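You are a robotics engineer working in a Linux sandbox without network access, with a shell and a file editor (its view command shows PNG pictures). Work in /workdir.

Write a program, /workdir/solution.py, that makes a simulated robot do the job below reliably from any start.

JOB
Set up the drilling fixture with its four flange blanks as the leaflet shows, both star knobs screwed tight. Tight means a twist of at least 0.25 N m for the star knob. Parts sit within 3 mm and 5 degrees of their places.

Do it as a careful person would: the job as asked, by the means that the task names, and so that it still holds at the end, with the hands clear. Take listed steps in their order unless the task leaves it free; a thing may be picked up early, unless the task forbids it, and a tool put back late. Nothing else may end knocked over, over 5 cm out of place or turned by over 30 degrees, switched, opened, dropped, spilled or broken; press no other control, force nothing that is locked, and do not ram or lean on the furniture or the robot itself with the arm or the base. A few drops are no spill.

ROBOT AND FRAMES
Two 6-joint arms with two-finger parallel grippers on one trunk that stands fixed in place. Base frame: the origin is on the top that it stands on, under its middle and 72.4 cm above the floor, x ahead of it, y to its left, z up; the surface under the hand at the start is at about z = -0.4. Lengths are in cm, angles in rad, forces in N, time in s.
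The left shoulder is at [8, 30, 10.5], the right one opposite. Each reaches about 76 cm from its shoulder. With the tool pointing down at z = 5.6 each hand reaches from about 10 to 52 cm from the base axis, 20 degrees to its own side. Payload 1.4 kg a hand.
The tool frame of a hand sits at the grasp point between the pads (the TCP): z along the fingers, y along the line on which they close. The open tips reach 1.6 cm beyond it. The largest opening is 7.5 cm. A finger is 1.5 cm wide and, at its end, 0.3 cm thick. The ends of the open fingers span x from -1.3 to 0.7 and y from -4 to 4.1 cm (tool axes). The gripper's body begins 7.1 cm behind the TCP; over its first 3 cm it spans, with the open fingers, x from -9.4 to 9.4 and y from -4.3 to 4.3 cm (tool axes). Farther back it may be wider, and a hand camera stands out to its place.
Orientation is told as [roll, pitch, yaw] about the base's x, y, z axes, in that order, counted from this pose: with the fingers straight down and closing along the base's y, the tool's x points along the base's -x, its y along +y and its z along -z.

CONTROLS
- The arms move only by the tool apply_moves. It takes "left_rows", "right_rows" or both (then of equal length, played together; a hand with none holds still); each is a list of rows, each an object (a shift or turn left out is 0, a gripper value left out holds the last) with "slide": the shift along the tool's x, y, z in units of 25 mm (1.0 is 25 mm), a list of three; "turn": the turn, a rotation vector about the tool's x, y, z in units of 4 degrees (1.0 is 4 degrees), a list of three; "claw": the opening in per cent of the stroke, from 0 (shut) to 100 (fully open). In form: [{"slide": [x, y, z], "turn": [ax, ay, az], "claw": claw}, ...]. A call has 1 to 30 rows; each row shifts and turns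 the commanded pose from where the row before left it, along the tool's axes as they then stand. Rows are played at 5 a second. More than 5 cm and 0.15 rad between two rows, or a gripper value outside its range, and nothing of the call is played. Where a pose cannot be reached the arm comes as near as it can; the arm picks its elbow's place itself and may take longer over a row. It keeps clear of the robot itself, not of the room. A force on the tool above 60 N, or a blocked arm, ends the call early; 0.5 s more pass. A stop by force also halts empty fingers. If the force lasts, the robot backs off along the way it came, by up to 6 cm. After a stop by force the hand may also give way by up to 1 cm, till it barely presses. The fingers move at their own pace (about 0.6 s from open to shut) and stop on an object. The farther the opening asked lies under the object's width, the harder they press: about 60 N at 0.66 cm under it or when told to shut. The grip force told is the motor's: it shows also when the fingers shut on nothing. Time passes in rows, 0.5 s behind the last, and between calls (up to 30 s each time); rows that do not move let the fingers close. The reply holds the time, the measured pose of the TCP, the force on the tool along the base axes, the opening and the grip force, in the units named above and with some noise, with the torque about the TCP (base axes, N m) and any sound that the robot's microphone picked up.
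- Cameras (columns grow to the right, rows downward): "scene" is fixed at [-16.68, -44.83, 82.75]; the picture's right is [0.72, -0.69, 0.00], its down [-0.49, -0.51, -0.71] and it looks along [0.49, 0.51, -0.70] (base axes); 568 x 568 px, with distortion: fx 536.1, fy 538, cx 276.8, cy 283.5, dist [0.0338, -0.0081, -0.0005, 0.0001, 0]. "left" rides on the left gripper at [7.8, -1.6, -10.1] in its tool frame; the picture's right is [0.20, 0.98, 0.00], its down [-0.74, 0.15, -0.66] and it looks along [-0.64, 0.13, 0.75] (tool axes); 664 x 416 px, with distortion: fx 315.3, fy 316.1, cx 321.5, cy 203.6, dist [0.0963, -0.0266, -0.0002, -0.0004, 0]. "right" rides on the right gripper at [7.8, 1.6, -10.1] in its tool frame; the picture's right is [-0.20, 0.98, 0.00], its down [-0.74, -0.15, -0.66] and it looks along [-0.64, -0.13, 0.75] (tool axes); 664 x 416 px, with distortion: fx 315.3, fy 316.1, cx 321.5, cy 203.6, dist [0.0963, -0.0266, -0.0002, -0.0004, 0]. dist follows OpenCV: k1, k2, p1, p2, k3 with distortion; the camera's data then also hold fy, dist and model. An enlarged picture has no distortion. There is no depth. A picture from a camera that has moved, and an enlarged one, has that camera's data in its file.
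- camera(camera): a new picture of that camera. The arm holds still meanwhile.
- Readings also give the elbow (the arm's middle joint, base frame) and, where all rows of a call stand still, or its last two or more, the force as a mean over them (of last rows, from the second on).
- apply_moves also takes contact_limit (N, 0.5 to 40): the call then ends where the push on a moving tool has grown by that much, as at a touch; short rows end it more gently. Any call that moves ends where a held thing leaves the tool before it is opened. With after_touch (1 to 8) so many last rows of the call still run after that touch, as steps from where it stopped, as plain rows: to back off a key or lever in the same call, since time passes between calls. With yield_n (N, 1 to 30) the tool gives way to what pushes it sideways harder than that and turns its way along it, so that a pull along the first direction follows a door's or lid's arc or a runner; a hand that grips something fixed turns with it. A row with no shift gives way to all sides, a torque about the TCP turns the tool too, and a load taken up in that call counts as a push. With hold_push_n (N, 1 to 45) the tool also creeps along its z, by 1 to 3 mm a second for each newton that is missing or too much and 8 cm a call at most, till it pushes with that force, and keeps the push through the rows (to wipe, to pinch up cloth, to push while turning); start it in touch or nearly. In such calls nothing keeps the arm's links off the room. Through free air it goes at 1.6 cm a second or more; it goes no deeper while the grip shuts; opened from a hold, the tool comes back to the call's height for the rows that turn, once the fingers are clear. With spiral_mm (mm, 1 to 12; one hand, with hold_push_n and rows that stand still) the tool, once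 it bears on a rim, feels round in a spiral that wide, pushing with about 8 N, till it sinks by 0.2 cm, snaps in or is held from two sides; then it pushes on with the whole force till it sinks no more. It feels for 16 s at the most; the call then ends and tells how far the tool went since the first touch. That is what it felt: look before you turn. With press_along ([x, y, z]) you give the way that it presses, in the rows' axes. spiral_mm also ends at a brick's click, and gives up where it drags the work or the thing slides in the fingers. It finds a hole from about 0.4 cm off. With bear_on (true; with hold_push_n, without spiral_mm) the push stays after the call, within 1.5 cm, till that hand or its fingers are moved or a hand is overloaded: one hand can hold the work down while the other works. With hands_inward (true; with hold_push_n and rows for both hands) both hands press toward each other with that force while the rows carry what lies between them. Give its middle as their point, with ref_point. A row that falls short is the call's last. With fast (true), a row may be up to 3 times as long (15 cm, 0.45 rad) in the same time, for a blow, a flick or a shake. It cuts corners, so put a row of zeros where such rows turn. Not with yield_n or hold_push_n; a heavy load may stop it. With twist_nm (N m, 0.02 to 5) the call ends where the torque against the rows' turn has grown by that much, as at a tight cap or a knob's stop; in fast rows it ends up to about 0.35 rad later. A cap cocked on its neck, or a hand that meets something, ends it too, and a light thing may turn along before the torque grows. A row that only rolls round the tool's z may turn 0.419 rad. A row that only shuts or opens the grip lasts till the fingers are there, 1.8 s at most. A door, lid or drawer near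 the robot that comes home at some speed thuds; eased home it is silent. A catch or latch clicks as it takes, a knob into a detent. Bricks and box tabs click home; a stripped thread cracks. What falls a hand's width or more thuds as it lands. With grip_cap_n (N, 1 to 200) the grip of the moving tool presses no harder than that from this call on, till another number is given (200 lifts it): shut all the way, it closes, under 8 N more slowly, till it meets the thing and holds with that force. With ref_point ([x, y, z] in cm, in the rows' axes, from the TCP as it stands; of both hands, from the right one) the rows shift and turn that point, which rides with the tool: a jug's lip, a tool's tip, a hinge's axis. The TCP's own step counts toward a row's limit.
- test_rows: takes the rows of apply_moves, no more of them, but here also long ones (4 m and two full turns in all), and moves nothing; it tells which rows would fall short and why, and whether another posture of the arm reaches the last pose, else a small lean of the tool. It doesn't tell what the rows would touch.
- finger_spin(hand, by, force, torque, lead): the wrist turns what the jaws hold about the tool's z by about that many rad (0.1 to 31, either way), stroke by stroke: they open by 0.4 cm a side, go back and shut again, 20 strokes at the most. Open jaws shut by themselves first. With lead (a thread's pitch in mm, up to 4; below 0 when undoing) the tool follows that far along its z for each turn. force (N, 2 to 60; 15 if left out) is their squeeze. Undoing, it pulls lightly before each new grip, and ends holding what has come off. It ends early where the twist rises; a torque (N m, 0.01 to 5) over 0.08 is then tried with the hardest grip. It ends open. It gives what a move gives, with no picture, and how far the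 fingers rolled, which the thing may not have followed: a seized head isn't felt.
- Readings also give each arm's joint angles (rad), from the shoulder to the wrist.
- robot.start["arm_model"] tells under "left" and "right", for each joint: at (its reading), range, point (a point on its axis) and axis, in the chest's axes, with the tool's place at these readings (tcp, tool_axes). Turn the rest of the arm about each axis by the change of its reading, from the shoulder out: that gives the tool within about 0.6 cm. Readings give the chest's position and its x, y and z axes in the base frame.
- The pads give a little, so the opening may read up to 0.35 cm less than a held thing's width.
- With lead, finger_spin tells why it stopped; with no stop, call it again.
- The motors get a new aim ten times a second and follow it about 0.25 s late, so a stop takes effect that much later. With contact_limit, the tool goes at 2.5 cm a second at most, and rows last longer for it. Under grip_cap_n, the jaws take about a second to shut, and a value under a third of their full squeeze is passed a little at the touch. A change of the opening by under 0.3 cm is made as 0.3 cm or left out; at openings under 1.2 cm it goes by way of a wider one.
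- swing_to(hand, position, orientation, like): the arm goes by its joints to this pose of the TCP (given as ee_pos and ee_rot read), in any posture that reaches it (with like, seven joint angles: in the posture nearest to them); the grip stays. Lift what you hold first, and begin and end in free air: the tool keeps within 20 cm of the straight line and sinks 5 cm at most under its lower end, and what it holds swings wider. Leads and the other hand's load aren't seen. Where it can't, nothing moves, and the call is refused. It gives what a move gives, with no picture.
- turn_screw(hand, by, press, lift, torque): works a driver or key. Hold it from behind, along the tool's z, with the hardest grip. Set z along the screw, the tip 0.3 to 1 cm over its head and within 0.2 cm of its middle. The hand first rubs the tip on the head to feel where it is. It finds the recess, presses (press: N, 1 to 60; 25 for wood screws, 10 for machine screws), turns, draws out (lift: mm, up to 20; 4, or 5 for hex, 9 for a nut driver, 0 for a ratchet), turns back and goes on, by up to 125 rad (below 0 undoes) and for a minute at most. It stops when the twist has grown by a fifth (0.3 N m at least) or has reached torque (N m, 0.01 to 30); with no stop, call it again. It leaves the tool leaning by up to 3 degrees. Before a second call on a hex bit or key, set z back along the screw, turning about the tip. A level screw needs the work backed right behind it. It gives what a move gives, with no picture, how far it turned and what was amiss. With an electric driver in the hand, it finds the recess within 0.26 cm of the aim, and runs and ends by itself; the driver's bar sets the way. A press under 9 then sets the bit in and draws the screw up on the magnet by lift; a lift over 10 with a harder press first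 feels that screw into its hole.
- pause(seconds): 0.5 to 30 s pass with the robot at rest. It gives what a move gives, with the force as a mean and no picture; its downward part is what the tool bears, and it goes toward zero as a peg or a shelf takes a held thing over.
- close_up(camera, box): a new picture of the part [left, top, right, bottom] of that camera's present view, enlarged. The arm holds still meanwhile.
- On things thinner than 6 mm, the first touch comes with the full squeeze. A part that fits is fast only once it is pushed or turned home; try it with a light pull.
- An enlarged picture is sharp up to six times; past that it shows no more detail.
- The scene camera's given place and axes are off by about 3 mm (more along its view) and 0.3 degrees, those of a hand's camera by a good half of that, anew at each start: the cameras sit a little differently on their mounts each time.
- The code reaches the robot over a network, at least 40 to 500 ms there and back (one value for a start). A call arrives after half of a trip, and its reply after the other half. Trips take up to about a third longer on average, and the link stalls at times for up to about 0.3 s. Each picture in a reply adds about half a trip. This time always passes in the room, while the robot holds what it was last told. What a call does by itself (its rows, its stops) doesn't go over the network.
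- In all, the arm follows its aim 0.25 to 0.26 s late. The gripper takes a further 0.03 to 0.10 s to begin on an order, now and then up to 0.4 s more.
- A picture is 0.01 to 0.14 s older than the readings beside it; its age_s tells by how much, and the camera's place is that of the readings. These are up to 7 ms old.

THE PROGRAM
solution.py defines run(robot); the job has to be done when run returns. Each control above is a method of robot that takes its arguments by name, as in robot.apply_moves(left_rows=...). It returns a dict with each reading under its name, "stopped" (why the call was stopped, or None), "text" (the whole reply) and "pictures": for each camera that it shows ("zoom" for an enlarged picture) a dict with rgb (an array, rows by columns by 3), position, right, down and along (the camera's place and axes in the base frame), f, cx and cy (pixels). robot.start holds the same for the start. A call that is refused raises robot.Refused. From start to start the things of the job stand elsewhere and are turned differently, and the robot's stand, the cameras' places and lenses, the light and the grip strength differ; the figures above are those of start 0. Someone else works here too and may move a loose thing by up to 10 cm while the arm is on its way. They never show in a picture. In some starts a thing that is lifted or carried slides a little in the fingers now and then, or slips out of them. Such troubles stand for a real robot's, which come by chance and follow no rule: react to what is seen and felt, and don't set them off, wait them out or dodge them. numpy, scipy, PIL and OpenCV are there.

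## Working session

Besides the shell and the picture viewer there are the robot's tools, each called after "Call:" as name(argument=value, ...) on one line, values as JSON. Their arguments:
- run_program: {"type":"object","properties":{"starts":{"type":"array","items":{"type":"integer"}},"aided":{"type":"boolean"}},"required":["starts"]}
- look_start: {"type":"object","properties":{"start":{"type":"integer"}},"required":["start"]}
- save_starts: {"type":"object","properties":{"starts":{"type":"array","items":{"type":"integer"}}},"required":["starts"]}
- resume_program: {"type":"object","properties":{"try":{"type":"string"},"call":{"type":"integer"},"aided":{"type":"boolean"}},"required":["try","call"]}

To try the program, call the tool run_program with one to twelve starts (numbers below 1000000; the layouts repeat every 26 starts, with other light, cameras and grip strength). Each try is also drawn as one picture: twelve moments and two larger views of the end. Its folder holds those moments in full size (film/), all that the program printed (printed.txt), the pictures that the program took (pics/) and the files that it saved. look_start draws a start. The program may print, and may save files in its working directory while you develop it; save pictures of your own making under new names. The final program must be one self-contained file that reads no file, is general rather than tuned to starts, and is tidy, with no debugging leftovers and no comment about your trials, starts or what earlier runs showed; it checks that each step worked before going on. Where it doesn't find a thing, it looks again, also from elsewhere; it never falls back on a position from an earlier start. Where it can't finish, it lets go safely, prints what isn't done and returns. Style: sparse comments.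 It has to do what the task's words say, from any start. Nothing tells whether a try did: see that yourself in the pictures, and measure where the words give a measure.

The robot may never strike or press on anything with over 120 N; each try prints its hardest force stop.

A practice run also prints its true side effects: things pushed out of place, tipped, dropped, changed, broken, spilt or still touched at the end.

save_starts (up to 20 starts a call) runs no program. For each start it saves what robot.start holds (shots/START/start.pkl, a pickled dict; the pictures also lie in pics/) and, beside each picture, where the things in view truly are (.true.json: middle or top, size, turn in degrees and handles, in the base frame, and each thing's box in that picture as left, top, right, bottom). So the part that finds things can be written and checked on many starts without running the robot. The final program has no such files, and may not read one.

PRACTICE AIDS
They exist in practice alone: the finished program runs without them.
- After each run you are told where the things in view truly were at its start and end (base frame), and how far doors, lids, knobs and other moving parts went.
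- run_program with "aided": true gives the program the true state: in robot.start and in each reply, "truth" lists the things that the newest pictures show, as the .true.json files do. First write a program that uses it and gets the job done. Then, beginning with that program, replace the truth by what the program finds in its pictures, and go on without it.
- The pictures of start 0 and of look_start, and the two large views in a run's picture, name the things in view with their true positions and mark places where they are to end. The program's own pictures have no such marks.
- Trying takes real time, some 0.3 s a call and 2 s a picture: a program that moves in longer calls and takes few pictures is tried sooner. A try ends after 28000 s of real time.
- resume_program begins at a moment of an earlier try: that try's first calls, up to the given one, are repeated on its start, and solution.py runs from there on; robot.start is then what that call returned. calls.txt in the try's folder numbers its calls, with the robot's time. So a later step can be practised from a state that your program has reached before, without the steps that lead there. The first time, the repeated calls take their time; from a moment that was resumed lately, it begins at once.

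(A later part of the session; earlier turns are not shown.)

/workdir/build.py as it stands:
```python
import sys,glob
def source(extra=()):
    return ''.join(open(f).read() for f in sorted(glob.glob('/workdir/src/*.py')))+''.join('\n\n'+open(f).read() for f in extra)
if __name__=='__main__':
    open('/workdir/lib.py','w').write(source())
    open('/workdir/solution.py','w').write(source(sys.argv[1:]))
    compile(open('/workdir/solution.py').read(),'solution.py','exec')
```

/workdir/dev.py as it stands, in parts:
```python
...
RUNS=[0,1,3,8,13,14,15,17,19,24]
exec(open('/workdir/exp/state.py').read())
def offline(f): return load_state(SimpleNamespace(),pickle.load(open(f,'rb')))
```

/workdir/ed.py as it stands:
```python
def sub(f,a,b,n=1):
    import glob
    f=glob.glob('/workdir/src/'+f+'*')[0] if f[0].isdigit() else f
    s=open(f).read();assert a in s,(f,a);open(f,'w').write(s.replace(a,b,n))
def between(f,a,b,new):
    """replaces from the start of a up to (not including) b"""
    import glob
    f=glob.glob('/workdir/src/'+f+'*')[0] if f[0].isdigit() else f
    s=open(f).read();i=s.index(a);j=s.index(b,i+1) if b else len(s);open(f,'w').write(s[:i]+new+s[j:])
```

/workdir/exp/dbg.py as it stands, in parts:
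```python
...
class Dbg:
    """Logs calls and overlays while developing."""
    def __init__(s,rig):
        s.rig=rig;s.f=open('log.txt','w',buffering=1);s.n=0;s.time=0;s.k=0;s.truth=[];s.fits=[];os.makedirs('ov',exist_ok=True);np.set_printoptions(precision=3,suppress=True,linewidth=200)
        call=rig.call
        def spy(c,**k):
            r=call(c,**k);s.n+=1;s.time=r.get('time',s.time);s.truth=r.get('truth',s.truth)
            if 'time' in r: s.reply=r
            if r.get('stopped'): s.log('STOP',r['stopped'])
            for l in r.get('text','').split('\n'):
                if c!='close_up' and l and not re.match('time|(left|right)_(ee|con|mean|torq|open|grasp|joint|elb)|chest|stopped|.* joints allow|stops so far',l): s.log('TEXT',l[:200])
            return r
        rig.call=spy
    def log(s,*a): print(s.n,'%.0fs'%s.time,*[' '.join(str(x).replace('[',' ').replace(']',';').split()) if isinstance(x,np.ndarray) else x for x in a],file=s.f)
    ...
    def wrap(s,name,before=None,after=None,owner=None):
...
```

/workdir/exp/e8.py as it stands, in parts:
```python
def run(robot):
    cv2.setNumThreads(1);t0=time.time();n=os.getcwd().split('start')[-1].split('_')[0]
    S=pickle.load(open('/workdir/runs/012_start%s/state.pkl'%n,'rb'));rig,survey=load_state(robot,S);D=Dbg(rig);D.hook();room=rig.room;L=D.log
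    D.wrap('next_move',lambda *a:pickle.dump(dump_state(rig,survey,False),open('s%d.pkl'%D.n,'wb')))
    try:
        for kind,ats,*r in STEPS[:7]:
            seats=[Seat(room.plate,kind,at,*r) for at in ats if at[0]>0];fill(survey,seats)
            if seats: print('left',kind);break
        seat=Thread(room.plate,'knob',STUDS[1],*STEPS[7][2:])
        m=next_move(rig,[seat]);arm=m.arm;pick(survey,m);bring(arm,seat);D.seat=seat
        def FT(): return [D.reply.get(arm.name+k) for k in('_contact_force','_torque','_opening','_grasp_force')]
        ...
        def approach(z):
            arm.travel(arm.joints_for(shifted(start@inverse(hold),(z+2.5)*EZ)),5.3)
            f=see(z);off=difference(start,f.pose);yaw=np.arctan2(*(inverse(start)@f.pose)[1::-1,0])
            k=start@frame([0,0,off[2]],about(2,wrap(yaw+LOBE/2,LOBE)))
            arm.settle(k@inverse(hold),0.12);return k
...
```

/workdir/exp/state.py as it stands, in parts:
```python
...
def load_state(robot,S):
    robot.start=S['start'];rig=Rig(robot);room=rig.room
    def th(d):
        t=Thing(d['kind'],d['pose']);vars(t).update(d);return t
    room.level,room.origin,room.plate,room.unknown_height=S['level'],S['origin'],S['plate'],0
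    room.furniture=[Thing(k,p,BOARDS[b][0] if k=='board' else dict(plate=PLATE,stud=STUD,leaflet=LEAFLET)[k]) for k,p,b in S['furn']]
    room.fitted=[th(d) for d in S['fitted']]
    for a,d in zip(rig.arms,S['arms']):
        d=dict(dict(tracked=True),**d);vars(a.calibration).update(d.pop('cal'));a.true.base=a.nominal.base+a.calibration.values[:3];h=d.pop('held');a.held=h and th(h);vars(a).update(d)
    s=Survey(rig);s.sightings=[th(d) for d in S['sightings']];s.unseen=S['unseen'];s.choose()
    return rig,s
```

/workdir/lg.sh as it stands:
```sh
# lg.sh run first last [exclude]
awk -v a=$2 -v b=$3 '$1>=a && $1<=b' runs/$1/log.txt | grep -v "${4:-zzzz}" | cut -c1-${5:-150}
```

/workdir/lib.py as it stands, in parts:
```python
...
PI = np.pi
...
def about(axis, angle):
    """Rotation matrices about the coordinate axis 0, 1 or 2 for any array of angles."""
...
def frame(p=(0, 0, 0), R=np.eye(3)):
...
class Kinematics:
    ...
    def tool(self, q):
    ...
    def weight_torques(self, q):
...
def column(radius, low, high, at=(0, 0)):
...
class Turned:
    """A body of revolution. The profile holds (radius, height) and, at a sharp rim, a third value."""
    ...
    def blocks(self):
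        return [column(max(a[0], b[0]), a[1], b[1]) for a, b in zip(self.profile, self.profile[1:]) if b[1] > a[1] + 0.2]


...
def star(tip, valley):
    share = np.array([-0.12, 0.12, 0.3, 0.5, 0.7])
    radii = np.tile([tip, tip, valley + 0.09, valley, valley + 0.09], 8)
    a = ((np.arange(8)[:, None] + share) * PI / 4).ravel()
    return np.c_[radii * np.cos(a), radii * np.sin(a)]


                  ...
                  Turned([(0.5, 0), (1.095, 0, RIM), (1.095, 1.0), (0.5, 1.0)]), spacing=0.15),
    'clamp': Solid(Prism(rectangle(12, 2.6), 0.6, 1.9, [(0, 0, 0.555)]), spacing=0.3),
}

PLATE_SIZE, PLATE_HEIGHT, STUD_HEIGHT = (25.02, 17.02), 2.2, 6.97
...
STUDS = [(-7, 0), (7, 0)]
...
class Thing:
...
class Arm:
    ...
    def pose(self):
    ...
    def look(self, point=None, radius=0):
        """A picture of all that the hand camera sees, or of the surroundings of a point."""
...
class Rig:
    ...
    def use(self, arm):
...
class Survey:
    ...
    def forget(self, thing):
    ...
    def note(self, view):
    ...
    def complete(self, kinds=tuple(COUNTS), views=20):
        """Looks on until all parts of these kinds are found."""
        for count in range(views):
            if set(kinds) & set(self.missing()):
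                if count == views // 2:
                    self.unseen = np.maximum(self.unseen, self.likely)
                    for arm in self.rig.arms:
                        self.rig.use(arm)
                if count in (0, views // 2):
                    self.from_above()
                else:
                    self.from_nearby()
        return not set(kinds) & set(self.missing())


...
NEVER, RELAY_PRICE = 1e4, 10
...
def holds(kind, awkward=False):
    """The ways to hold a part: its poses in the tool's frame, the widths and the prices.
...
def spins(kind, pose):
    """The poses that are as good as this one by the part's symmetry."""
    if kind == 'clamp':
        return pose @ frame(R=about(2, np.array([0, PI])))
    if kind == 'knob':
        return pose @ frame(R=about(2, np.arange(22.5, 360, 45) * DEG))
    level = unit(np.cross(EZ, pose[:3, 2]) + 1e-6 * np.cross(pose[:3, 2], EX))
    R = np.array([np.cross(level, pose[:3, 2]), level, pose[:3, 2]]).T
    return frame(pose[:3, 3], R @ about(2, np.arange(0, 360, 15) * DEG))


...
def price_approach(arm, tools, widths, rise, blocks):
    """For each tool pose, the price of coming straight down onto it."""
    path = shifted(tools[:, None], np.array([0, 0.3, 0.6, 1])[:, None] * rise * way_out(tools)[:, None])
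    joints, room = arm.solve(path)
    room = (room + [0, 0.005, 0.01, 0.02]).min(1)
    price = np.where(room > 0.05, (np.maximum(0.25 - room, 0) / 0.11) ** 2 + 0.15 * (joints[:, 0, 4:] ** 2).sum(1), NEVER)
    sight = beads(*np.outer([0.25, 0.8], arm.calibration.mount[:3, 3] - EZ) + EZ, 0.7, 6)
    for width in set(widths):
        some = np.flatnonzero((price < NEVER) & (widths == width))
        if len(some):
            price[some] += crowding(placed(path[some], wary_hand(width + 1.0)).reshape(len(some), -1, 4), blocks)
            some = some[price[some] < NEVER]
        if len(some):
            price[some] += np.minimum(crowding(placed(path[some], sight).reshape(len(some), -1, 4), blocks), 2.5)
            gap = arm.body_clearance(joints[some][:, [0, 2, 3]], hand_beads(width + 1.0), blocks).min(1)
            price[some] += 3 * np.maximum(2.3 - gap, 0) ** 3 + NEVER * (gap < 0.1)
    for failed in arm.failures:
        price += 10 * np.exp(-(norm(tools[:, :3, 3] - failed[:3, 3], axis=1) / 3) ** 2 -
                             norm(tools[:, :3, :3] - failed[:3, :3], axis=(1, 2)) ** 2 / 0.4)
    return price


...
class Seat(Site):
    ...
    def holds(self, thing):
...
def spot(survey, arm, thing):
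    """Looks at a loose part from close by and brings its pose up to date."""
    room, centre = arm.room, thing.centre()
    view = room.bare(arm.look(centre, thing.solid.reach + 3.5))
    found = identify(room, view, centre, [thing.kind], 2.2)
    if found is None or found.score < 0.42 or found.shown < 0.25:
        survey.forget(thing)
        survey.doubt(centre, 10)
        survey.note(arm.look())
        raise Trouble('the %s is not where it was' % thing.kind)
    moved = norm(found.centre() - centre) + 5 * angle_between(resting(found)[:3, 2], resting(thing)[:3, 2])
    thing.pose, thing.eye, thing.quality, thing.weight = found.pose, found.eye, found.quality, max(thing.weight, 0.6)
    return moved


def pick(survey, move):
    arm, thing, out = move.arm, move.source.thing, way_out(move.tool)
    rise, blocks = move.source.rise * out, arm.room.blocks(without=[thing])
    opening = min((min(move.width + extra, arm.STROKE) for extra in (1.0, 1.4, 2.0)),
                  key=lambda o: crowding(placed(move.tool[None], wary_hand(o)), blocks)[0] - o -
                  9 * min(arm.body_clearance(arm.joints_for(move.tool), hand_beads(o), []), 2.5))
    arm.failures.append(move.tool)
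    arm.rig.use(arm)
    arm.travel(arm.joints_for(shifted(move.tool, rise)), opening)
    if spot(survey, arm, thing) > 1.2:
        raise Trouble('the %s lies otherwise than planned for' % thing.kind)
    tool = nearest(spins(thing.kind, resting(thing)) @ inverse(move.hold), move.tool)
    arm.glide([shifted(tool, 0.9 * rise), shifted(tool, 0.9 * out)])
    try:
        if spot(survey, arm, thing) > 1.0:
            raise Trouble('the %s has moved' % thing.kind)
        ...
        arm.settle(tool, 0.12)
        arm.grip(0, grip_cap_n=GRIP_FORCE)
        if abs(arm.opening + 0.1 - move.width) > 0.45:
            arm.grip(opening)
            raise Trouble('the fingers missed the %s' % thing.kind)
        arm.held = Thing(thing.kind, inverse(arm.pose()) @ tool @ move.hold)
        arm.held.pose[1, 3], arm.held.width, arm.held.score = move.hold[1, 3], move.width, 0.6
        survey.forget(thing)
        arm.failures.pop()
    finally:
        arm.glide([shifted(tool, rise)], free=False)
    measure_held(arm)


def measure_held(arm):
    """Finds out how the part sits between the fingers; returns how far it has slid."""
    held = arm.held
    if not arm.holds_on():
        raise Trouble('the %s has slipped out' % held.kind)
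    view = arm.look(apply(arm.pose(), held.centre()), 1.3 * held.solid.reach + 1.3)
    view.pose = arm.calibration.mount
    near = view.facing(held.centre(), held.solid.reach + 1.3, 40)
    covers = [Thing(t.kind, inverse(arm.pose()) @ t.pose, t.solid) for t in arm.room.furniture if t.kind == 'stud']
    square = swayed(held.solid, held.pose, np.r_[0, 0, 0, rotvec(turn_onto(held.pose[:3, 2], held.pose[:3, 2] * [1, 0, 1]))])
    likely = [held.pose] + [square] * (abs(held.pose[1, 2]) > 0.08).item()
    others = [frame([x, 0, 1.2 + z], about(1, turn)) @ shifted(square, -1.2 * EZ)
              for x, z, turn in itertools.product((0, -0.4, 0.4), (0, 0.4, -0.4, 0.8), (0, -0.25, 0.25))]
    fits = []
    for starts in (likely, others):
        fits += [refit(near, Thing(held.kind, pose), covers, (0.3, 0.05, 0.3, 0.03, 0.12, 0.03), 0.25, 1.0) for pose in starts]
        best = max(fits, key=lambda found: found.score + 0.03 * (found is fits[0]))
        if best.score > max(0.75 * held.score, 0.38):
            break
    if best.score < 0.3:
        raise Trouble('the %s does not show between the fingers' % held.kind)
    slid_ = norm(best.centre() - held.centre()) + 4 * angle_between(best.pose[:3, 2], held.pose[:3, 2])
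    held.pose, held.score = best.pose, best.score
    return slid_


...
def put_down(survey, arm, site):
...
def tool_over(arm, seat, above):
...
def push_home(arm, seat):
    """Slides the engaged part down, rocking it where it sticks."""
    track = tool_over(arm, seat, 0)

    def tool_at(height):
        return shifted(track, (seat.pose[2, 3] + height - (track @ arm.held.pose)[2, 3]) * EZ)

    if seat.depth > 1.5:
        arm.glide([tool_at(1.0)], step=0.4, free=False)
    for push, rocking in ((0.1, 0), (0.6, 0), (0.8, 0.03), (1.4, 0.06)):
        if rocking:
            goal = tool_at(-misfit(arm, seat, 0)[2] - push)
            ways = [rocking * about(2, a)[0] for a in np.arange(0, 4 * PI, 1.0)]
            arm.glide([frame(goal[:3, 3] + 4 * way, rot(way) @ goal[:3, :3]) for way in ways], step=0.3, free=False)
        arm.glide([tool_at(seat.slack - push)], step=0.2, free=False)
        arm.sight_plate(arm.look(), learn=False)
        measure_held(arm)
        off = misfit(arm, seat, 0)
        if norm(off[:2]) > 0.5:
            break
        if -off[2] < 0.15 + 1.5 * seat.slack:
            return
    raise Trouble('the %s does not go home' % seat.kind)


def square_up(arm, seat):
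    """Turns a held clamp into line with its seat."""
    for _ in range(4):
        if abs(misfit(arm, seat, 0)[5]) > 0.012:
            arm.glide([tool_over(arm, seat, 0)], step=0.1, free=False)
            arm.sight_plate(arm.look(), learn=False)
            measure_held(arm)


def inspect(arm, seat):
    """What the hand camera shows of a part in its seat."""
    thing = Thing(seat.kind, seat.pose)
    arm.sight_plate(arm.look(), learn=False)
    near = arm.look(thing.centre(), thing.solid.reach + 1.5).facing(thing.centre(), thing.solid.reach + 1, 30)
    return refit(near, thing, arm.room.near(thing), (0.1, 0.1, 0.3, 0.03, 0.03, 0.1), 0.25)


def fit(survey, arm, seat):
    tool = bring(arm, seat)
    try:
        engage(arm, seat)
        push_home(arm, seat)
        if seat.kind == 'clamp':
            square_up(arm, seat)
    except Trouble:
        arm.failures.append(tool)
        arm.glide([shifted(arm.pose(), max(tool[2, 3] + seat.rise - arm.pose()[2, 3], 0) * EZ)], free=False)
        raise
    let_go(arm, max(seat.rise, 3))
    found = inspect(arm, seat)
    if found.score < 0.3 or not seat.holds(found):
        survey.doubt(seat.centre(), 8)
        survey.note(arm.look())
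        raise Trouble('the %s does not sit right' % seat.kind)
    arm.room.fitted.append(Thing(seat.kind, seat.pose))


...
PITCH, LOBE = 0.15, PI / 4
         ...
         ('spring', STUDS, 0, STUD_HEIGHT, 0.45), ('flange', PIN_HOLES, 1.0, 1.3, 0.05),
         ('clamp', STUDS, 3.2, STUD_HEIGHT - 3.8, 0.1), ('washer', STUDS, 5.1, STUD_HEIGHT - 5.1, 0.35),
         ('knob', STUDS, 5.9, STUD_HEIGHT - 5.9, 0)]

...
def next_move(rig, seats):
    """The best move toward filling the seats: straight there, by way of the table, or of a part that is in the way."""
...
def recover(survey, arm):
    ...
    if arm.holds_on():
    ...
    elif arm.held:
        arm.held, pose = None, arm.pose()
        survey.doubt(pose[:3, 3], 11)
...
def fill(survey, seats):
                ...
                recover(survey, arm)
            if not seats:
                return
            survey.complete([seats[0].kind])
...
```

View /tmp/a.png

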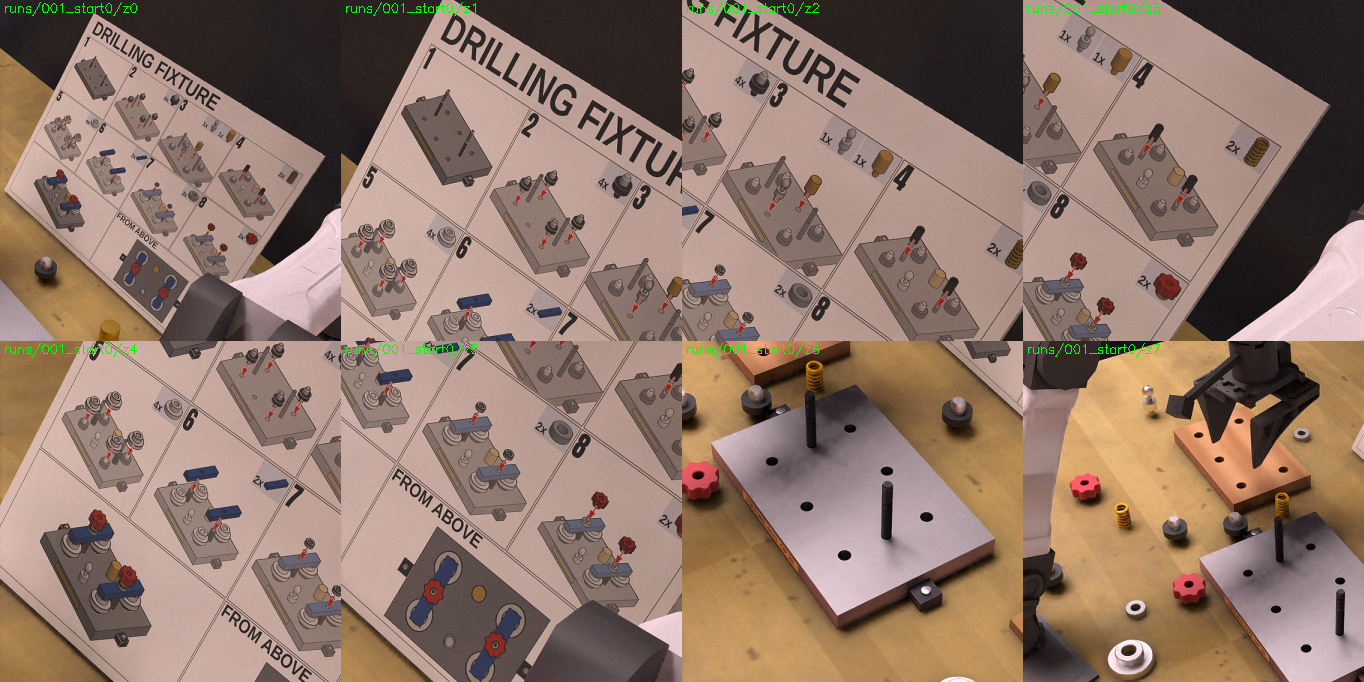

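```bash
cd /workdir && cat > /tmp/p.py <<'EOF'
import sys;sys.path.insert(0,'/workdir')
from ed import *
sub('35',"+ share) * PI / 4)","+ share + 0.5) * PI / 4)")
sub('35',"[(0, 0, 0.555)]), spacing=0.3),","[(0, 0, 0.555)]),\n                   *(Turned([(0, 0), (0.55, 0), (0.7, 0.6), (0, 0.6)], (x, 0)) for x in (-4.5, 4.5)), spacing=0.3),")
sub('30',"return [column(max(a[0], b[0]), a[1], b[1]) for a, b in zip(self.profile, self.profile[1:]) if b[1] > a[1] + 0.2]",
 "return [column(max(a[0], b[0]), a[1], b[1], self.at[:2])\n                for a, b in zip(self.profile, self.profile[1:]) if b[1] > a[1] + 0.2]")
sub('80',"np.arange(22.5, 360, 45)","np.arange(0, 360, 45)")
sub('80',"""    price = np.where(room > 0.05, (np.maximum(0.25 - room, 0) / 0.11) ** 2 + 0.15 * (joints[:, 0, 4:] ** 2).sum(1), NEVER)
""","""    price = (np.maximum(0.25 - room, 0) / 0.11) ** 2 + 600 * np.maximum(0.06 - room, 0) + NEVER * (room < 0.015)
    price += 0.15 * (joints[:, 0, 4:] ** 2).sum(1)
""")
sub('90',"""('clamp', STUDS, 3.2, STUD_HEIGHT - 3.8, 0.1), ('washer', STUDS, 5.1, STUD_HEIGHT - 5.1, 0.35),
         ('knob', STUDS, 5.9, STUD_HEIGHT - 5.9, 0)]""","""('clamp', STUDS, 2.6, STUD_HEIGHT - 3.2, 0.05), ('washer', STUDS, 4.5, STUD_HEIGHT - 4.5, 0.35),
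         ('knob', STUDS, 5.3, STUD_HEIGHT - 5.3, 0)]""")
between('85','def square_up','def inspect','')
sub('85',"""        if seat.kind == 'clamp':
            square_up(arm, seat)
""","")
sub('85',"""        if -off[2] < 0.15 + 1.5 * seat.slack:
            return
""","""        if -off[2] < 0.15 + 1.5 * seat.slack:
            return
        if seat.kind == 'clamp':
            track = tool_over(arm, seat, 0)
""")
sub('85',"""    others = [frame(""","""    if held.kind == 'knob':
        likely += [held.pose @ frame(R=about(2, turn)) for turn in (-0.26, 0.26)]
    others = [frame(""")
sub('85',"(0.3, 0.05, 0.3, 0.03, 0.12, 0.03)","(0.3, 0.05, 0.3, 0.03, 0.12, 0.05)")
sub('90',"""        survey.note(arm.look())


def fill""","""        survey.note(arm.look())
        survey.complete([kind], 5)


def fill""")
sub('90',"arm.held, pose = None, arm.pose()","kind, arm.held, pose = arm.held.kind, None, arm.pose()")
sub('75',"""                if count == views // 2:""","""                if count == 10:""")
sub('75',"if count in (0, views // 2):","if count in (0, 10):")
between('90',"            if not seats:\n",None,'''            for seat, thing in itertools.product(list(seats), rig.room.loose):
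                if seat.holds(thing) and seat in seats:
                    rig.room.fitted.append(Thing(seat.kind, seat.pose))
                    survey.forget(thing)
                    seats.remove(seat)
            if not seats:
                return
            if not any(thing.kind == seats[0].kind and thing.weight > survey.SURE for thing in rig.room.loose):
                survey.complete([seats[0].kind])
            move = next_move(rig, seats)
            move.arm.failures.append(move.tool)
            pick(survey, move)
            if move.target in seats:
                fit(survey, move.arm, move.target)
                seats.remove(move.target)
            else:
                put_down(survey, move.arm, move.target)
            move.arm.failures.pop()
        except Trouble as trouble:
            print('Trying again:', trouble)
''')
sub('85',"    arm.failures.append(move.tool)\n","")
sub('85',"        arm.failures.pop()\n","")
sub('exp/dbg.py',"            if r.get('stopped'): s.log","            if time.time()-s.t0>s.limit: raise RuntimeError('time limit')\n            if r.get('stopped'): s.log")
sub('exp/dbg.py',"def __init__(s,rig):\n","def __init__(s,rig,limit=1200,troubles=5):\n        s.t0=time.time();s.limit=limit;s.tr=0;import builtins\n        def pr(*a,**k):\n            if k: return builtins.print(*a,**k)\n            s.log('PRINT',*a);builtins.print(' '.join(map(str,a))[-400:].replace('Trying again','T').replace('; the commanded pose is now the measured one',''));s.tr+=str(a[0]).startswith('Trying')\n            if s.tr>troubles: s.tr=-99;raise RuntimeError('too many troubles')\n        globals()['print']=pr\n")
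sub('exp/state.py',"s.unseen=S['unseen'];","s.unseen=S['unseen']\n    for t in s.sightings:\n        if t.kind=='knob' and 'failures' not in S['arms'][0]: t.pose=t.pose@frame(R=about(2,PI/8))\n    ")
sub('exp/e8.py',"wrap(yaw+LOBE/2,LOBE)","wrap(yaw,LOBE)")
EOF
python /tmp/p.py; python build.py exp/state.py exp/dbg.py exp/e8.py
```

```text
(no output)
```

Call:
resume_program(try="012_start24", call=55, aided=true)

```text
start 24: the program ran to its end; ended at 770 s after 367 calls; force stops 0; side effects: none; picture: runs/025_start24/film.png
truly, at the start (base frame, cm): flange blank middle [16.2, 25.7, 0.3], turned -133.0 degrees; locating pin middle [47.7, 12.4, 1.0], turned 23.0 degrees; flange blank middle [19.8, 16.4, 0.3], turned -137.0 degrees; locating pin middle [46.2, 24.2, 1.0], turned 27.0 degrees; flange blank middle [7.9, 8.1, 0.3], turned -19.0 degrees; locating pin middle [49.4, 2.6, 1.0], turned -147.0 degrees; flange blank middle [0.8, -10.8, 0.3], turned -154.0 degrees; tooling ball middle [61.9, 35.6, 1.8], turned 177.0 degrees; brass setting puck middle [35.0, 25.8, 1.1], turned 105.0 degrees; lift spring middle [43.9, 43.3, 0.7], turned 143.0 degrees; bridge clamp middle [30.7, -9.0, 0.1], turned -159.0 degrees; thick washer middle [64.3, 42.8, -0.4], turned -131.0 degrees; lift spring middle [25.1, 21.4, 0.7], turned -134.0 degrees; bridge clamp middle [-8.6, 17.9, 0.1], turned -123.0 degrees; thick washer middle [60.2, 46.5, -0.4], turned -168.0 degrees; star knob middle [29.9, 38.8, 0.4], turned 179.0 degrees
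truly, at the end (base frame, cm): flange blank middle [16.2, 25.7, 0.3], turned -133.0 degrees; locating pin middle [47.7, 12.4, 1.0], turned 23.0 degrees; flange blank middle [29.5, 1.0, 3.4], turned -124.0 degrees; flange blank middle [24.4, 8.5, 3.5], turned -65.0 degrees; locating pin middle [49.4, 2.6, 1.0], turned -147.0 degrees; flange blank middle [0.8, -10.8, 0.3], turned -154.0 degrees; tooling ball middle [61.9, 35.6, 1.8], turned 177.0 degrees; brass setting puck middle [35.0, 25.8, 1.1], turned 105.0 degrees; lift spring middle [43.9, 43.3, 0.7], turned 143.0 degrees; bridge clamp middle [30.7, -9.0, 0.1], turned -159.0 degrees; thick washer middle [64.3, 42.8, -0.4], turned -131.0 degrees; lift spring middle [27.0, 4.7, 2.9], turned -163.0 degrees; bridge clamp middle [27.0, 4.8, 4.9], turned -56.0 degrees; thick washer middle [27.0, 4.8, 6.2], turned 162.0 degrees; star knob middle [27.0, 4.7, 7.8], turned 142.0 degrees; star knob middle [53.0, 35.3, 0.4], turned -136.0 degrees
T: the washer is not where it was
T: the washer is not where it was
T: the left hand does not get there
real 776
```

```bash
cd /workdir && grep "##\|PICK\|DONE\|SEATED\|PRINT\|TEXT\|hand off" runs/025_start24/log.txt | sed 's/stopped in row/row/; s/(left hand)//; s/; the commanded pose is now the measured one//' | cut -c1-230 | tail -n +16
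```

```text
130 332s PICK clamp left -10.6 18.3 -0.3; lean 7 w 2.6 price 0.4 -> 7. 0. 3.6;
160 377s   SEATED clamp -0. -1. -0.2 -0.1 -0.2 -0.1; F [0.0, -0.7, 4.4]
164 382s   DONE 0.82 0.79 -0.5 0.6 0.1 -0.1 0.2 0.1;
164 382s PICK washer left 59.4 47.1 -0.8; lean 30 w 2.5 price 3.7 -> 7. 0. 4.9;
170 395s PRINT Trying again: the washer is not where it was
170 395s PICK washer left 63.5 43.3 -0.8; lean 38 w 2.5 price 4.5 -> 7. 0. 4.9;
176 402s PRINT Trying again: the washer is not where it was
176 402s PICK washer left 58.6 47.1 -0.8; lean 30 w 2.5 price 4.4 -> 7. 0. 4.9;
185 417s PRINT Trying again: the left hand does not get there
185 417s PICK washer left 59. 47.2 -0.8; lean 30 w 2.5 price 4.9 -> 7. 0. 4.9;
209 449s   SEATED washer 0.2 -0.5 0. -0.3 -0.1 0. ; F [-1.4, 2.2, 2.7]
213 453s   DONE 0.71 0.87 -0.2 0.2 0.2 -0.1 0.2 -0. ;
213 453s PICK knob left 28.7 39.4 -0.1; lean -0 w 3.9 price 0.4 -> 7. 0. 6.4;
229 474s ## over -0.6 0.7 -6.6 0.6 1. -0. ; [2.5, -2.2, 1.4] [0.03, 0.09, 0.04] 3.98 30.2
234 478s ## low -0.8 -0.5 6.2 -1.6 0.5 -0. ; [-1.9, 1.6, -1.6] [0.02, -0.02, 0.04] 3.98 29.9
237 480s ## low -0.5 -0.6 8.1 -0.5 0.3 0. ; [-1.3, 1.5, -0.7] [-0.1, 0.02, -0.03] 3.98 29.8
238 492s ## stop None
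240 492s ## turned 180 0.5 0.8 8.2 0.3 -0.3 0. ; [2.7, -4.1, 2.2] [0.09, 0.22, 0.06] 3.98 29.3
243 494s ## pull 0.2 0.4 8.1 0.6 -0.3 0. ; [2.5, -3.1, -3.8] [0.04, -0.04, -0.01] 3.98 29.8
246 497s ## back -0.1 0.1 8.1 0.7 -0.6 -0. ; [-2.5, 1.6, 1.6] [0.05, 0.06, 0.04] 3.98 29.5
248 500s ## stroke 180.0
251 507s ## see 0.80 -0.3 0.5 8.2 -0.3 -0.1 -1.7;
254 521s ## stroke 0 None [1.6, -3.4, 0.8] [0.02, 0.02, 0.08] 4.03 7.1
258 528s ## see 0.79 -0.5 0.4 7.2 0.3 0.2 44.3;
258 528s    hand off 0.8 -1.1 -1.4 0.4 0.4 0.1;
260 537s ## stroke 1 None [2.4, -3.3, 1.1] [0.15, 0.13, 0.09] 4.01 11.8
264 545s ## see 0.80 -0.4 0.5 6.6 0.1 0.2 45. ;
264 545s    hand off 0. -1.2 -2.3 0.4 0.4 0.2;
266 556s ## stroke 2 None [1.9, -2.8, 1.9] [0.02, 0.1, 0.06] 4.01 12.4
270 563s ## see 0.79 -0.4 0.5 6. -0.2 0. 45.8;
270 563s    hand off 0.2 -0.7 -2.9 0.6 0.5 0.2;
272 572s ## stroke 3 None [2.8, -3.5, 2.5] [0.04, 0.09, 0.09] 4.02 10.0
276 580s ## see 0.79 -0.4 0.4 5.3 -0.3 -0.1 46.8;
276 580s    hand off 1. -0.4 -2.7 0.5 0.4 0.2;
278 589s ## stroke 4 None [0.6, -3.1, 1.6] [0.0, 0.04, 0.08] 4.03 9.7
282 596s ## see 0.77 -0.6 0.4 4.7 -0.3 0.1 47.9;
282 596s    hand off 0.8 -1.1 -1.9 0.5 0.7 0.3;
284 607s ## stroke 5 None [0.4, -3.2, 1.1] [0.06, 0.0, 0.09] 4.02 10.0
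288 615s ## see 0.79 -0.4 0.3 3.8 -0.4 -0.1 48.9;
288 615s    hand off 1.5 -0.4 -2.1 0.4 0.5 0.2;
290 626s ## stroke 6 None [1.3, -3.3, 2.1] [0.05, 0.03, 0.08] 4.03 10.5
294 633s ## see 0.77 -0.4 0.5 3.2 -0.3 -0.1 5.6;
294 633s    hand off -0.2 -1.7 -2.1 0.6 0.4 0.2;
296 642s ## stroke 7 None [1.1, -3.1, 0.8] [-0.04, -0.07, 0.08] 4.02 9.3
300 650s ## see 0.78 -0.6 0.3 2.3 -0.2 -0.3 6.4;
300 650s    hand off 0.2 -1.1 -3.2 0.6 0.4 0.4;
302 660s ## stroke 8 None [0.4, -2.9, 1.9] [0.04, 0.04, 0.08] 4.01 11.9
306 668s ## see 0.78 -0.6 0.4 1.5 -0.1 -0.3 7.6;
306 668s    hand off -0.5 -1.4 -2.9 0.5 0.8 -0. ;
308 677s ## stroke 9 None [0.3, -3.5, 0.9] [-0.16, -0.12, 0.08] 4.01 9.8
312 684s ## see 0.77 -0.5 0.3 0.6 -0.1 -0.2 8.6;
312 684s    hand off -0.3 -2. -3.1 0.2 0.6 0.2;
314 695s ## stroke 10 None [2.2, -4.5, 1.8] [0.14, 0.18, 0.11] 4.01 9.2
318 702s ## see 0.82 -0.2 0.5 -0.1 -0. -0. 10.6;
318 702s    hand off -0. -2.8 -3.6 0.4 0.7 -0. ;
320 706s ## stroke 11 row 5 : the torque grew by the amount asked [0.3, -0.6, 0.2] [-0.17, -0.07, -0.24] 3.98 12.3
326 712s ## see 0.78 -0.1 0. -0.4 -1.7 -0.9 -5.9;
330 724s ## tight 0.3 row 18 : the torque grew by the amount asked [-0.6, -0.8, 0.0] [0.03, -0.1, 0.0] 3.98 50.3 turned -0.039 0.64 -24.31 ;
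336 730s ## see 0.80 -0.1 0.4 -0.3 -0.1 -0.3 15. ;
340 738s ## tight 0.5 row 3 : the torque grew by the amount asked [-2.6, 1.7, -0.7] [-1.01, -0.84, 0.11] 3.98 50.0 turned 0.155 0.019 -1.239;
346 744s ## see 0.81 -0.2 0.4 -0.3 -0.1 -0.5 13.7;
350 751s ## curve 1.1 [-5.3, 4.3, 0.1] [-0.46, -0.56, 0.33] 3.98 49.7 turned -0.014 0.119 0.11 ; lag 7. 19. -28. -7. -4. -26.;
351 752s ## curve 2.3 [-5.5, 5.2, -0.2] [-0.73, -0.66, 0.53] 3.98 49.8 turned 0.109 0.147 -0.406; lag -3. 20. -30. 8. 9. -39.;
352 753s ## curve 3.4 [-6.3, 5.6, 0.5] [-0.61, -0.69, 0.53] 3.98 49.7 turned -0.017 0.119 -1.357; lag 2. 20. -29. -16. 0. -40.;
353 754s ## curve 4.6 [-6.5, 2.8, -0.8] [-0.44, -0.6, 0.55] 3.98 49.6 turned 0.142 0.154 -2.135; lag -3. 21. -30. 12. 9. -49.;
354 756s ## curve 5.7 [-8.1, 6.1, 0.4] [-0.74, -0.82, 0.57] 3.98 49.8 turned 0.022 0.124 -3.565; lag 5. 19. -28. -18. -5. -42.;
355 757s ## curve 6.9 [-5.4, 4.2, 0.1] [-0.18, -0.32, 0.54] 3.98 50.2 turned 0.042 0.09 -4.052; lag -3. 22. -31. -9. 7. -55.;
356 758s ## curve 8.0 [-5.9, 3.0, 0.1] [-0.34, -0.45, 0.58] 3.98 50.2 turned 0.054 0.201 -5.052; lag 1. 21. -31. 4. 1. -56.;
357 759s ## curve 9.2 [-7.7, 5.8, -1.0] [-0.85, -0.78, 0.61] 3.98 49.6 turned 0.045 0.162 -7.057; lag -3. 17. -27. -18. 10. -43.;
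358 760s ## curve 10.3 [-4.8, 2.2, 0.2] [-0.11, -0.2, 0.48] 3.98 50.1 turned 0.037 0.167 -7.22 ; lag 1. 21. -31. -8. 8. -57.;
359 762s ## curve 11.5 [-6.3, 3.6, 1.0] [-0.31, -0.37, 0.63] 3.98 49.9 turned 0.093 0.252 -8.17 ; lag -1. 21. -32. 1. 10. -65.;
360 763s ## curve 12.6 [-8.9, 5.5, -0.5] [-0.77, -0.72, 0.64] 3.98 50.4 turned 0.119 0.238 -9.534; lag 5. 18. -28. -15. 10. -56.;
361 764s ## curve 13.8 [-6.6, 3.6, -1.1] [-0.15, -0.27, 0.63] 3.98 50.0 turned 0.04 0.252 -10.357; lag -2. 20. -30. -18. 6. -66.;
362 765s ## curve 14.9 [-5.3, 2.2, -0.7] [0.12, -0.16, 0.65] 3.98 50.2 turned -0.029 0.28 -11.013; lag 1. 21. -31. -17. 12. -68.;
363 766s ## curve 16.0 [-7.9, 6.0, 0.6] [-0.8, -0.7, 0.71] 3.98 50.1 turned 0.053 0.45 -13.231; lag -3. 16. -26. -9. 13. -55.;
367 770s ## see 0.80 -0.6 0.2 -0.2 0.1 0.2 46.1;
367 770s PRINT real 776
```

```bash
cd /workdir && ./lg.sh 025_start24 165 196 "zzz" 130; python ov.py 025_start24 165 215
```

```text
165 388s   travel left lag -4. 18. -5. -14. -1. 3.;
166 388s   spot washer 0.71 1.00 moved -0.51 -0.11 -0.51; tilt 2 low -0.50
168 390s   spot washer 0.21 1.02 moved -0.79 0.61 0.63; tilt 28 low -0.33
170 395s PRINT Trying again: the washer is not where it was
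170 395s PICK washer left 63.5 43.3 -0.8; lean 38 w 2.5 price 4.5 -> 7. 0. 4.9;
171 397s   travel left lag -4. 26. -20. 9. -16. -13.;
172 397s   spot washer 0.66 1.00 moved -0.85 -0.04 -0.39; tilt 0 low -0.41
176 402s PRINT Trying again: the washer is not where it was
176 402s PICK washer left 58.6 47.1 -0.8; lean 30 w 2.5 price 4.4 -> 7. 0. 4.9;
177 406s   travel left lag -2. 34. -24. 24. 11. 8.;
178 406s   spot washer 0.80 1.00 moved 0.39 0.06 -0.07; tilt 1 low -0.48
180 409s   spot washer 0.79 1.00 moved -0.03 0.06 0.07; tilt 1 low -0.41
185 417s PRINT Trying again: the left hand does not get there
185 417s PICK washer left 59. 47.2 -0.8; lean 30 w 2.5 price 4.9 -> 7. 0. 4.9;
186 421s   travel left lag 7. 20. -3. 13. -10. -11.;
187 421s   spot washer 0.68 1.00 moved -0.02 0.22 0.09; tilt 3 low -0.34
189 423s   spot washer 0.62 1.00 moved 0.12 -0.21 -0.03; tilt 1 low -0.35
193 429s   settle 0.6 0.1 -1.2 0. -0.1 -0.3;
196 432s   held 0.73 0.78 change 0.4 0.3 0.6 -0.4 1. 0.6; vs plan 1.1 0.3 3. ; open 2.4
```

View /tmp/a.png

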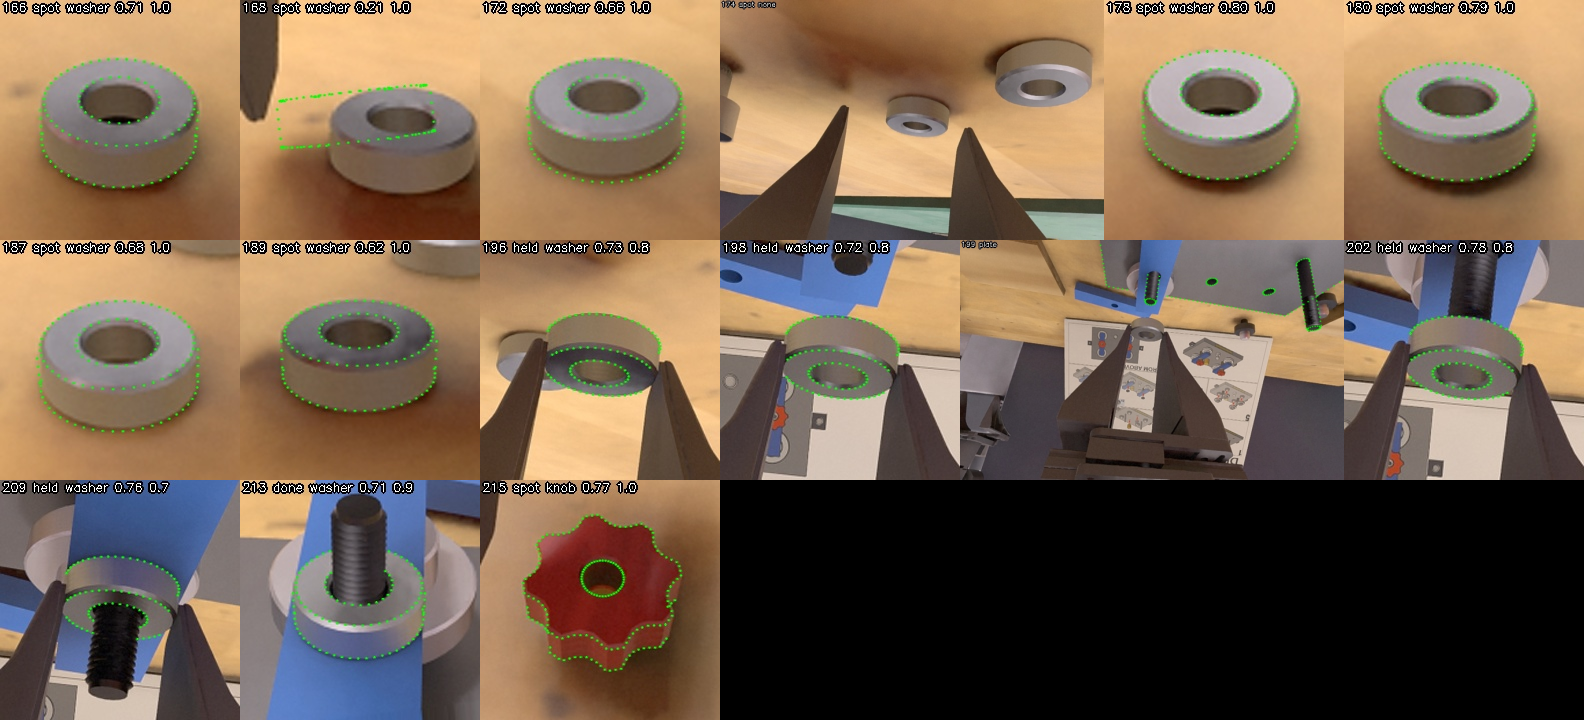

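```bash
cd /workdir && cat > t_m.py <<'EOF'
from dev import *
r,a0,b0=sys.argv[1],int(sys.argv[2]),int(sys.argv[3])
M=pickle.load(open(f'runs/{r}/moves.pkl','rb'));rig,s=offline(f'runs/{r}/state.pkl')
k=lambda x:' '.join('%4.0f'%(1000*v) for v in x)
for m in M:
    if a0<=m['n']<=b0:
        a=rig.arms[m['arm']=='right'];w=m['want'][-1] if m['want'] is not None else m['q1']
        print(m['n'],'want',k(w-m['q0']),'|miss',k(m['q1']-w),'|lag',k(m['cmd'][-1]-m['q1']),'|mm',(10*(a.true.tool(m['q1'])-a.true.tool(w))[:3,3]).round(1))
EOF
python t_m.py 025_start24 176 194; python t_m.py 025_start24 320 348; cat t_mv.py | head -30
```

```text
176 want  -52   65 -202  342  696 1191 |miss    4  -24   20  -23  -12   -8 |lag   -2   34  -24   24   11    8 |mm [2.2 0.8 8.1]
178 want   -4   48   12  -36   13    9 |miss    4  -28   32   -7   -6   -4 |lag   -2    0  -20   -7    5    3 |mm [-3.7  0.3  5.3]
180 want   -2   28    1  -26    6    2 |miss    1  -26   22   -4   -3   -2 |lag   -4   38  -30   -9   14    9 |mm [-2.  -0.2  7.3]
181 want    0   26  -21    4    0    0 |miss    1  -21   16   -4   -1   -0 |lag    1   36  -36   22   -0   -0 |mm [-0.9  0.   6.8]
182 want   -2   21  -16    4    0    0 |miss    1  -16    7   -1    0    0 |lag   -7   33  -30   22   -1   -1 |mm [-0.1  0.5  6.5]
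183 want    0   16   -7    0    0    0 |miss    1   -9   -5   -1    0   -1 |lag    0   29  -21    6   -1   -0 |mm [2.  1.2 6.6]
184 want   -2   -1  -91  103    2    3 |miss    0    0    0    0    0    0 |lag   -6   37  -29   20   13   11 |mm [0. 0. 0.]
185 want  139   61 -114   92 -773 -1566 |miss    2    3  -21    8   -4   -2 |lag    7   20   -3   13  -10  -11 |mm [1.7 1.3 4.7]
187 want    2  -11  107  -87    3   -2 |miss   -3    1    7    3   -1    2 |lag    4  -36    2  -14    1   -3 |mm [-1.7 -2.5 -3.1]
189 want   -2   -2   31  -42    2    2 |miss   -2  -13   25   -7   -0    4 |lag   -4  -14  -18   -5   13    8 |mm [-2.3 -2.5 -0.6]
190 want    2   13  -25    8    0    0 |miss    4  -12   28  -10   -2   -2 |lag    5   34  -49   28    2    1 |mm [-3.2  0.6 -1.5]
191 want   -4   12  -28   10    0    0 |miss   -2  -10   15   -4    0   -1 |lag   -4   38  -39   25   -0   -0 |mm [-1.2 -1.6  1. ]
192 want    2   10  -15    4    0    0 |miss    2   -4    4   -0    0    2 |lag    5   34  -31   22   -0   -3 |mm [-1.   1.   0.7]
193 want    0    2  -10    6    0   -1 |miss    0    0    0    0    0    0 |lag    1   -3   -3    1   -0   -0 |mm [0. 0. 0.]
194 want   -5    8 -101   96    1   -1 |miss    0    0    0    0    0    0 |lag   -2   39  -43   29    7  -11 |mm [0. 0. 0.]
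320 want    0    0   -1    1    0   24 |miss    0    0    0    0    0    0 |lag    2   -4   -8    1   -3  -25 |mm [0. 0. 0.]
321 want    1  -12  -96   97   -1   24 |miss    0    0    0    0    0    0 |lag    1   -1  -26   19   -2  -25 |mm [0. 0. 0.]
323 want    8  -61   98  -45   21  267 |miss   -2   -2   -9    3   -2    2 |lag    9  -26   18  -16   10    9 |mm [ 0.2 -1.7  3. ]
326 want    0   26   81  -97    2 -101 |miss   -1    6   -2   -3   -5   -2 |lag    2   15   14  -12    6  -10 |mm [ 0.  -1.5 -1.1]
327 want    0   -6    2    3    5    0 |miss    0    3   -4    8   -3   -0 |lag    2  -30   17   10   11   -1 |mm [-0.9  0.1  0.3]
328 want    1    1    0   -2   -2   -1 |miss    0    0    0    0    0    0 |lag    1   -5   -7    3    1   -0 |mm [0. 0. 0.]
329 want  -27   71  -89   29   -5 -398 |miss    0    0    0    0    0    0 |lag  -35   43  -62    9    9 -339 |mm [0. 0. 0.]
330 want    0   -0   -1    1    0    2 |miss    0    0    0    0    0    0 |lag    2   -5   -7   -0   -2   -3 |mm [0. 0. 0.]
331 want    1   -2 -103   99   -0   -2 |miss    0    0    0    0    0    0 |lag    1  -16  -19   14   -1    1 |mm [0. 0. 0.]
333 want   28  -93  122  -38   10  499 |miss   -3   -7   -1    1   -2    4 |lag   10  -22   15  -14    7    7 |mm [-0.9 -0.9  2.4]
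336 want    6  -30  146 -109    1  255 |miss   -3    1   -3    5   -3   -3 |lag    7  -27   17  -19    3   12 |mm [-1.6 -0.6  0.6]
337 want    3    0    3   -5    0    0 |miss   -1    0    1   -2   -0   -2 |lag   10   -4   14  -14   -1    1 |mm [-0.3 -0.3 -0.3]
338 want    0    0   -2    2   -2   -0 |miss    0    0    0    0    0    0 |lag    3   -4   -5   -2    0   -1 |mm [0. 0. 0.]
339 want   -1    6   -7    4    2  -21 |miss    0    0    0    0    0    0 |lag  -32  128 -167   42    2 -741 |mm [0. 0. 0.]
340 want    0   -0   -0   -0    1    4 |miss    0    0    0    0    0    0 |lag    2   -3   -6    0   -2   -5 |mm [0. 0. 0.]
341 want    1  -17  -94  101   -0    3 |miss    0    0    0    0    0    0 |lag    1  -17  -25   14   -1   -4 |mm [0. 0. 0.]
343 want   -1   45  -41    7    3 -243 |miss    1    0   -7   -0   -1   -0 |lag    2   19  -21   13    4  -11 |mm [ 1.3 -1.2  1.8]
346 want    0  -28  144 -108   -0  236 |miss    0   -3   -1    3   -1   -3 |lag    0  -24   16  -18   -2   13 |mm [-0.5  0.3  1.1]
347 want    0    3    0   -3    0    0 |miss   -1    2    1    1    0   -0 |lag    4   18   -6  -17   -2    0 |mm [-0.8  0.1 -0.8]
348 want   -2   -0   -2    0    1    0 |miss    0    0    0    0    0    0 |lag    5   -3   -4   -1   -3   -0 |mm [0. 0. 0.]
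from dev import *
M=sum([pickle.load(open(f'runs/{d}/moves.pkl','rb')) for d in sys.argv[1:]],[])
for j in range(6):
    print('joint',j,'want,cmd-q0,moved,lag')
    out=[]
    for m in M:
        if m['want'] is None or len(m['want'])>1: continue
        w=m['want'][-1][j]-m['q0'][j]
        if .0008<abs(w): out.append((w*1e3,(m['cmd'][-1][j]-m['q0'][j])*1e3,(m['q1'][j]-m['q0'][j])*1e3,(m['cmd'][-1][j]-m['q1'][j])*1e3))
    print('  '.join('%.0f/%.0f/%.1f/%.0f'%o for o in sorted(out,key=lambda o:o[1])))
```

```bash
cd /workdir && cat > t_l.py <<'EOF'
from dev import *
import glob,matplotlib;matplotlib.use('Agg');import matplotlib.pyplot as P
rig,s=offline('runs/012_start24/state.pkl');K=rig.arms[0].nominal
fig,ax=P.subplots(2,3,figsize=(15,8))
for f in sorted(glob.glob('runs/*/moves.pkl')):
    for arm in('left','right'):
        R=[]
        for m in pickle.load(open(f,'rb')):
            if m['want'] is None or m['arm']!=arm or abs(m['q1']-m['want'][-1]).max()>.05: continue
            p=np.vstack([m['q0'],m['want']]);d=p[-1]-p[max(-len(p),-3)];ok=(abs(d)>.02)&(np.sign(d)==np.sign(p[-1]-p[-2]))
            R.append([abs(K.weight_torques(m['q1'])),np.where(ok,m['cmd'][-1]-m['q1'],np.nan),np.sign(d)])
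        if R:
            R=np.array(R);c={'0left':'r','0right':'orange','24left':'b','24right':'c'}.get(f.split('start')[1].split('/')[0]+arm,'k')
            for j in range(6):
                for sg,mk in((1,'+'),(-1,'.')): u=R[:,2,j]==sg;ax.flat[j].plot(R[u,0,j],1000*R[u,1,j],mk,color=c)
for a in ax.flat:a.grid()
P.tight_layout();P.savefig('/tmp/a.png',dpi=80)
EOF
python t_l.py
```

```text
Traceback (most recent call last):
  File "/workdir/t_l.py", line 2, in <module>
    import glob,matplotlib;matplotlib.use('Agg');import matplotlib.pyplot as P
    ^^^^^^^^^^^^^^^^^^^^^^
ModuleNotFoundError: No module named 'matplotlib'
```

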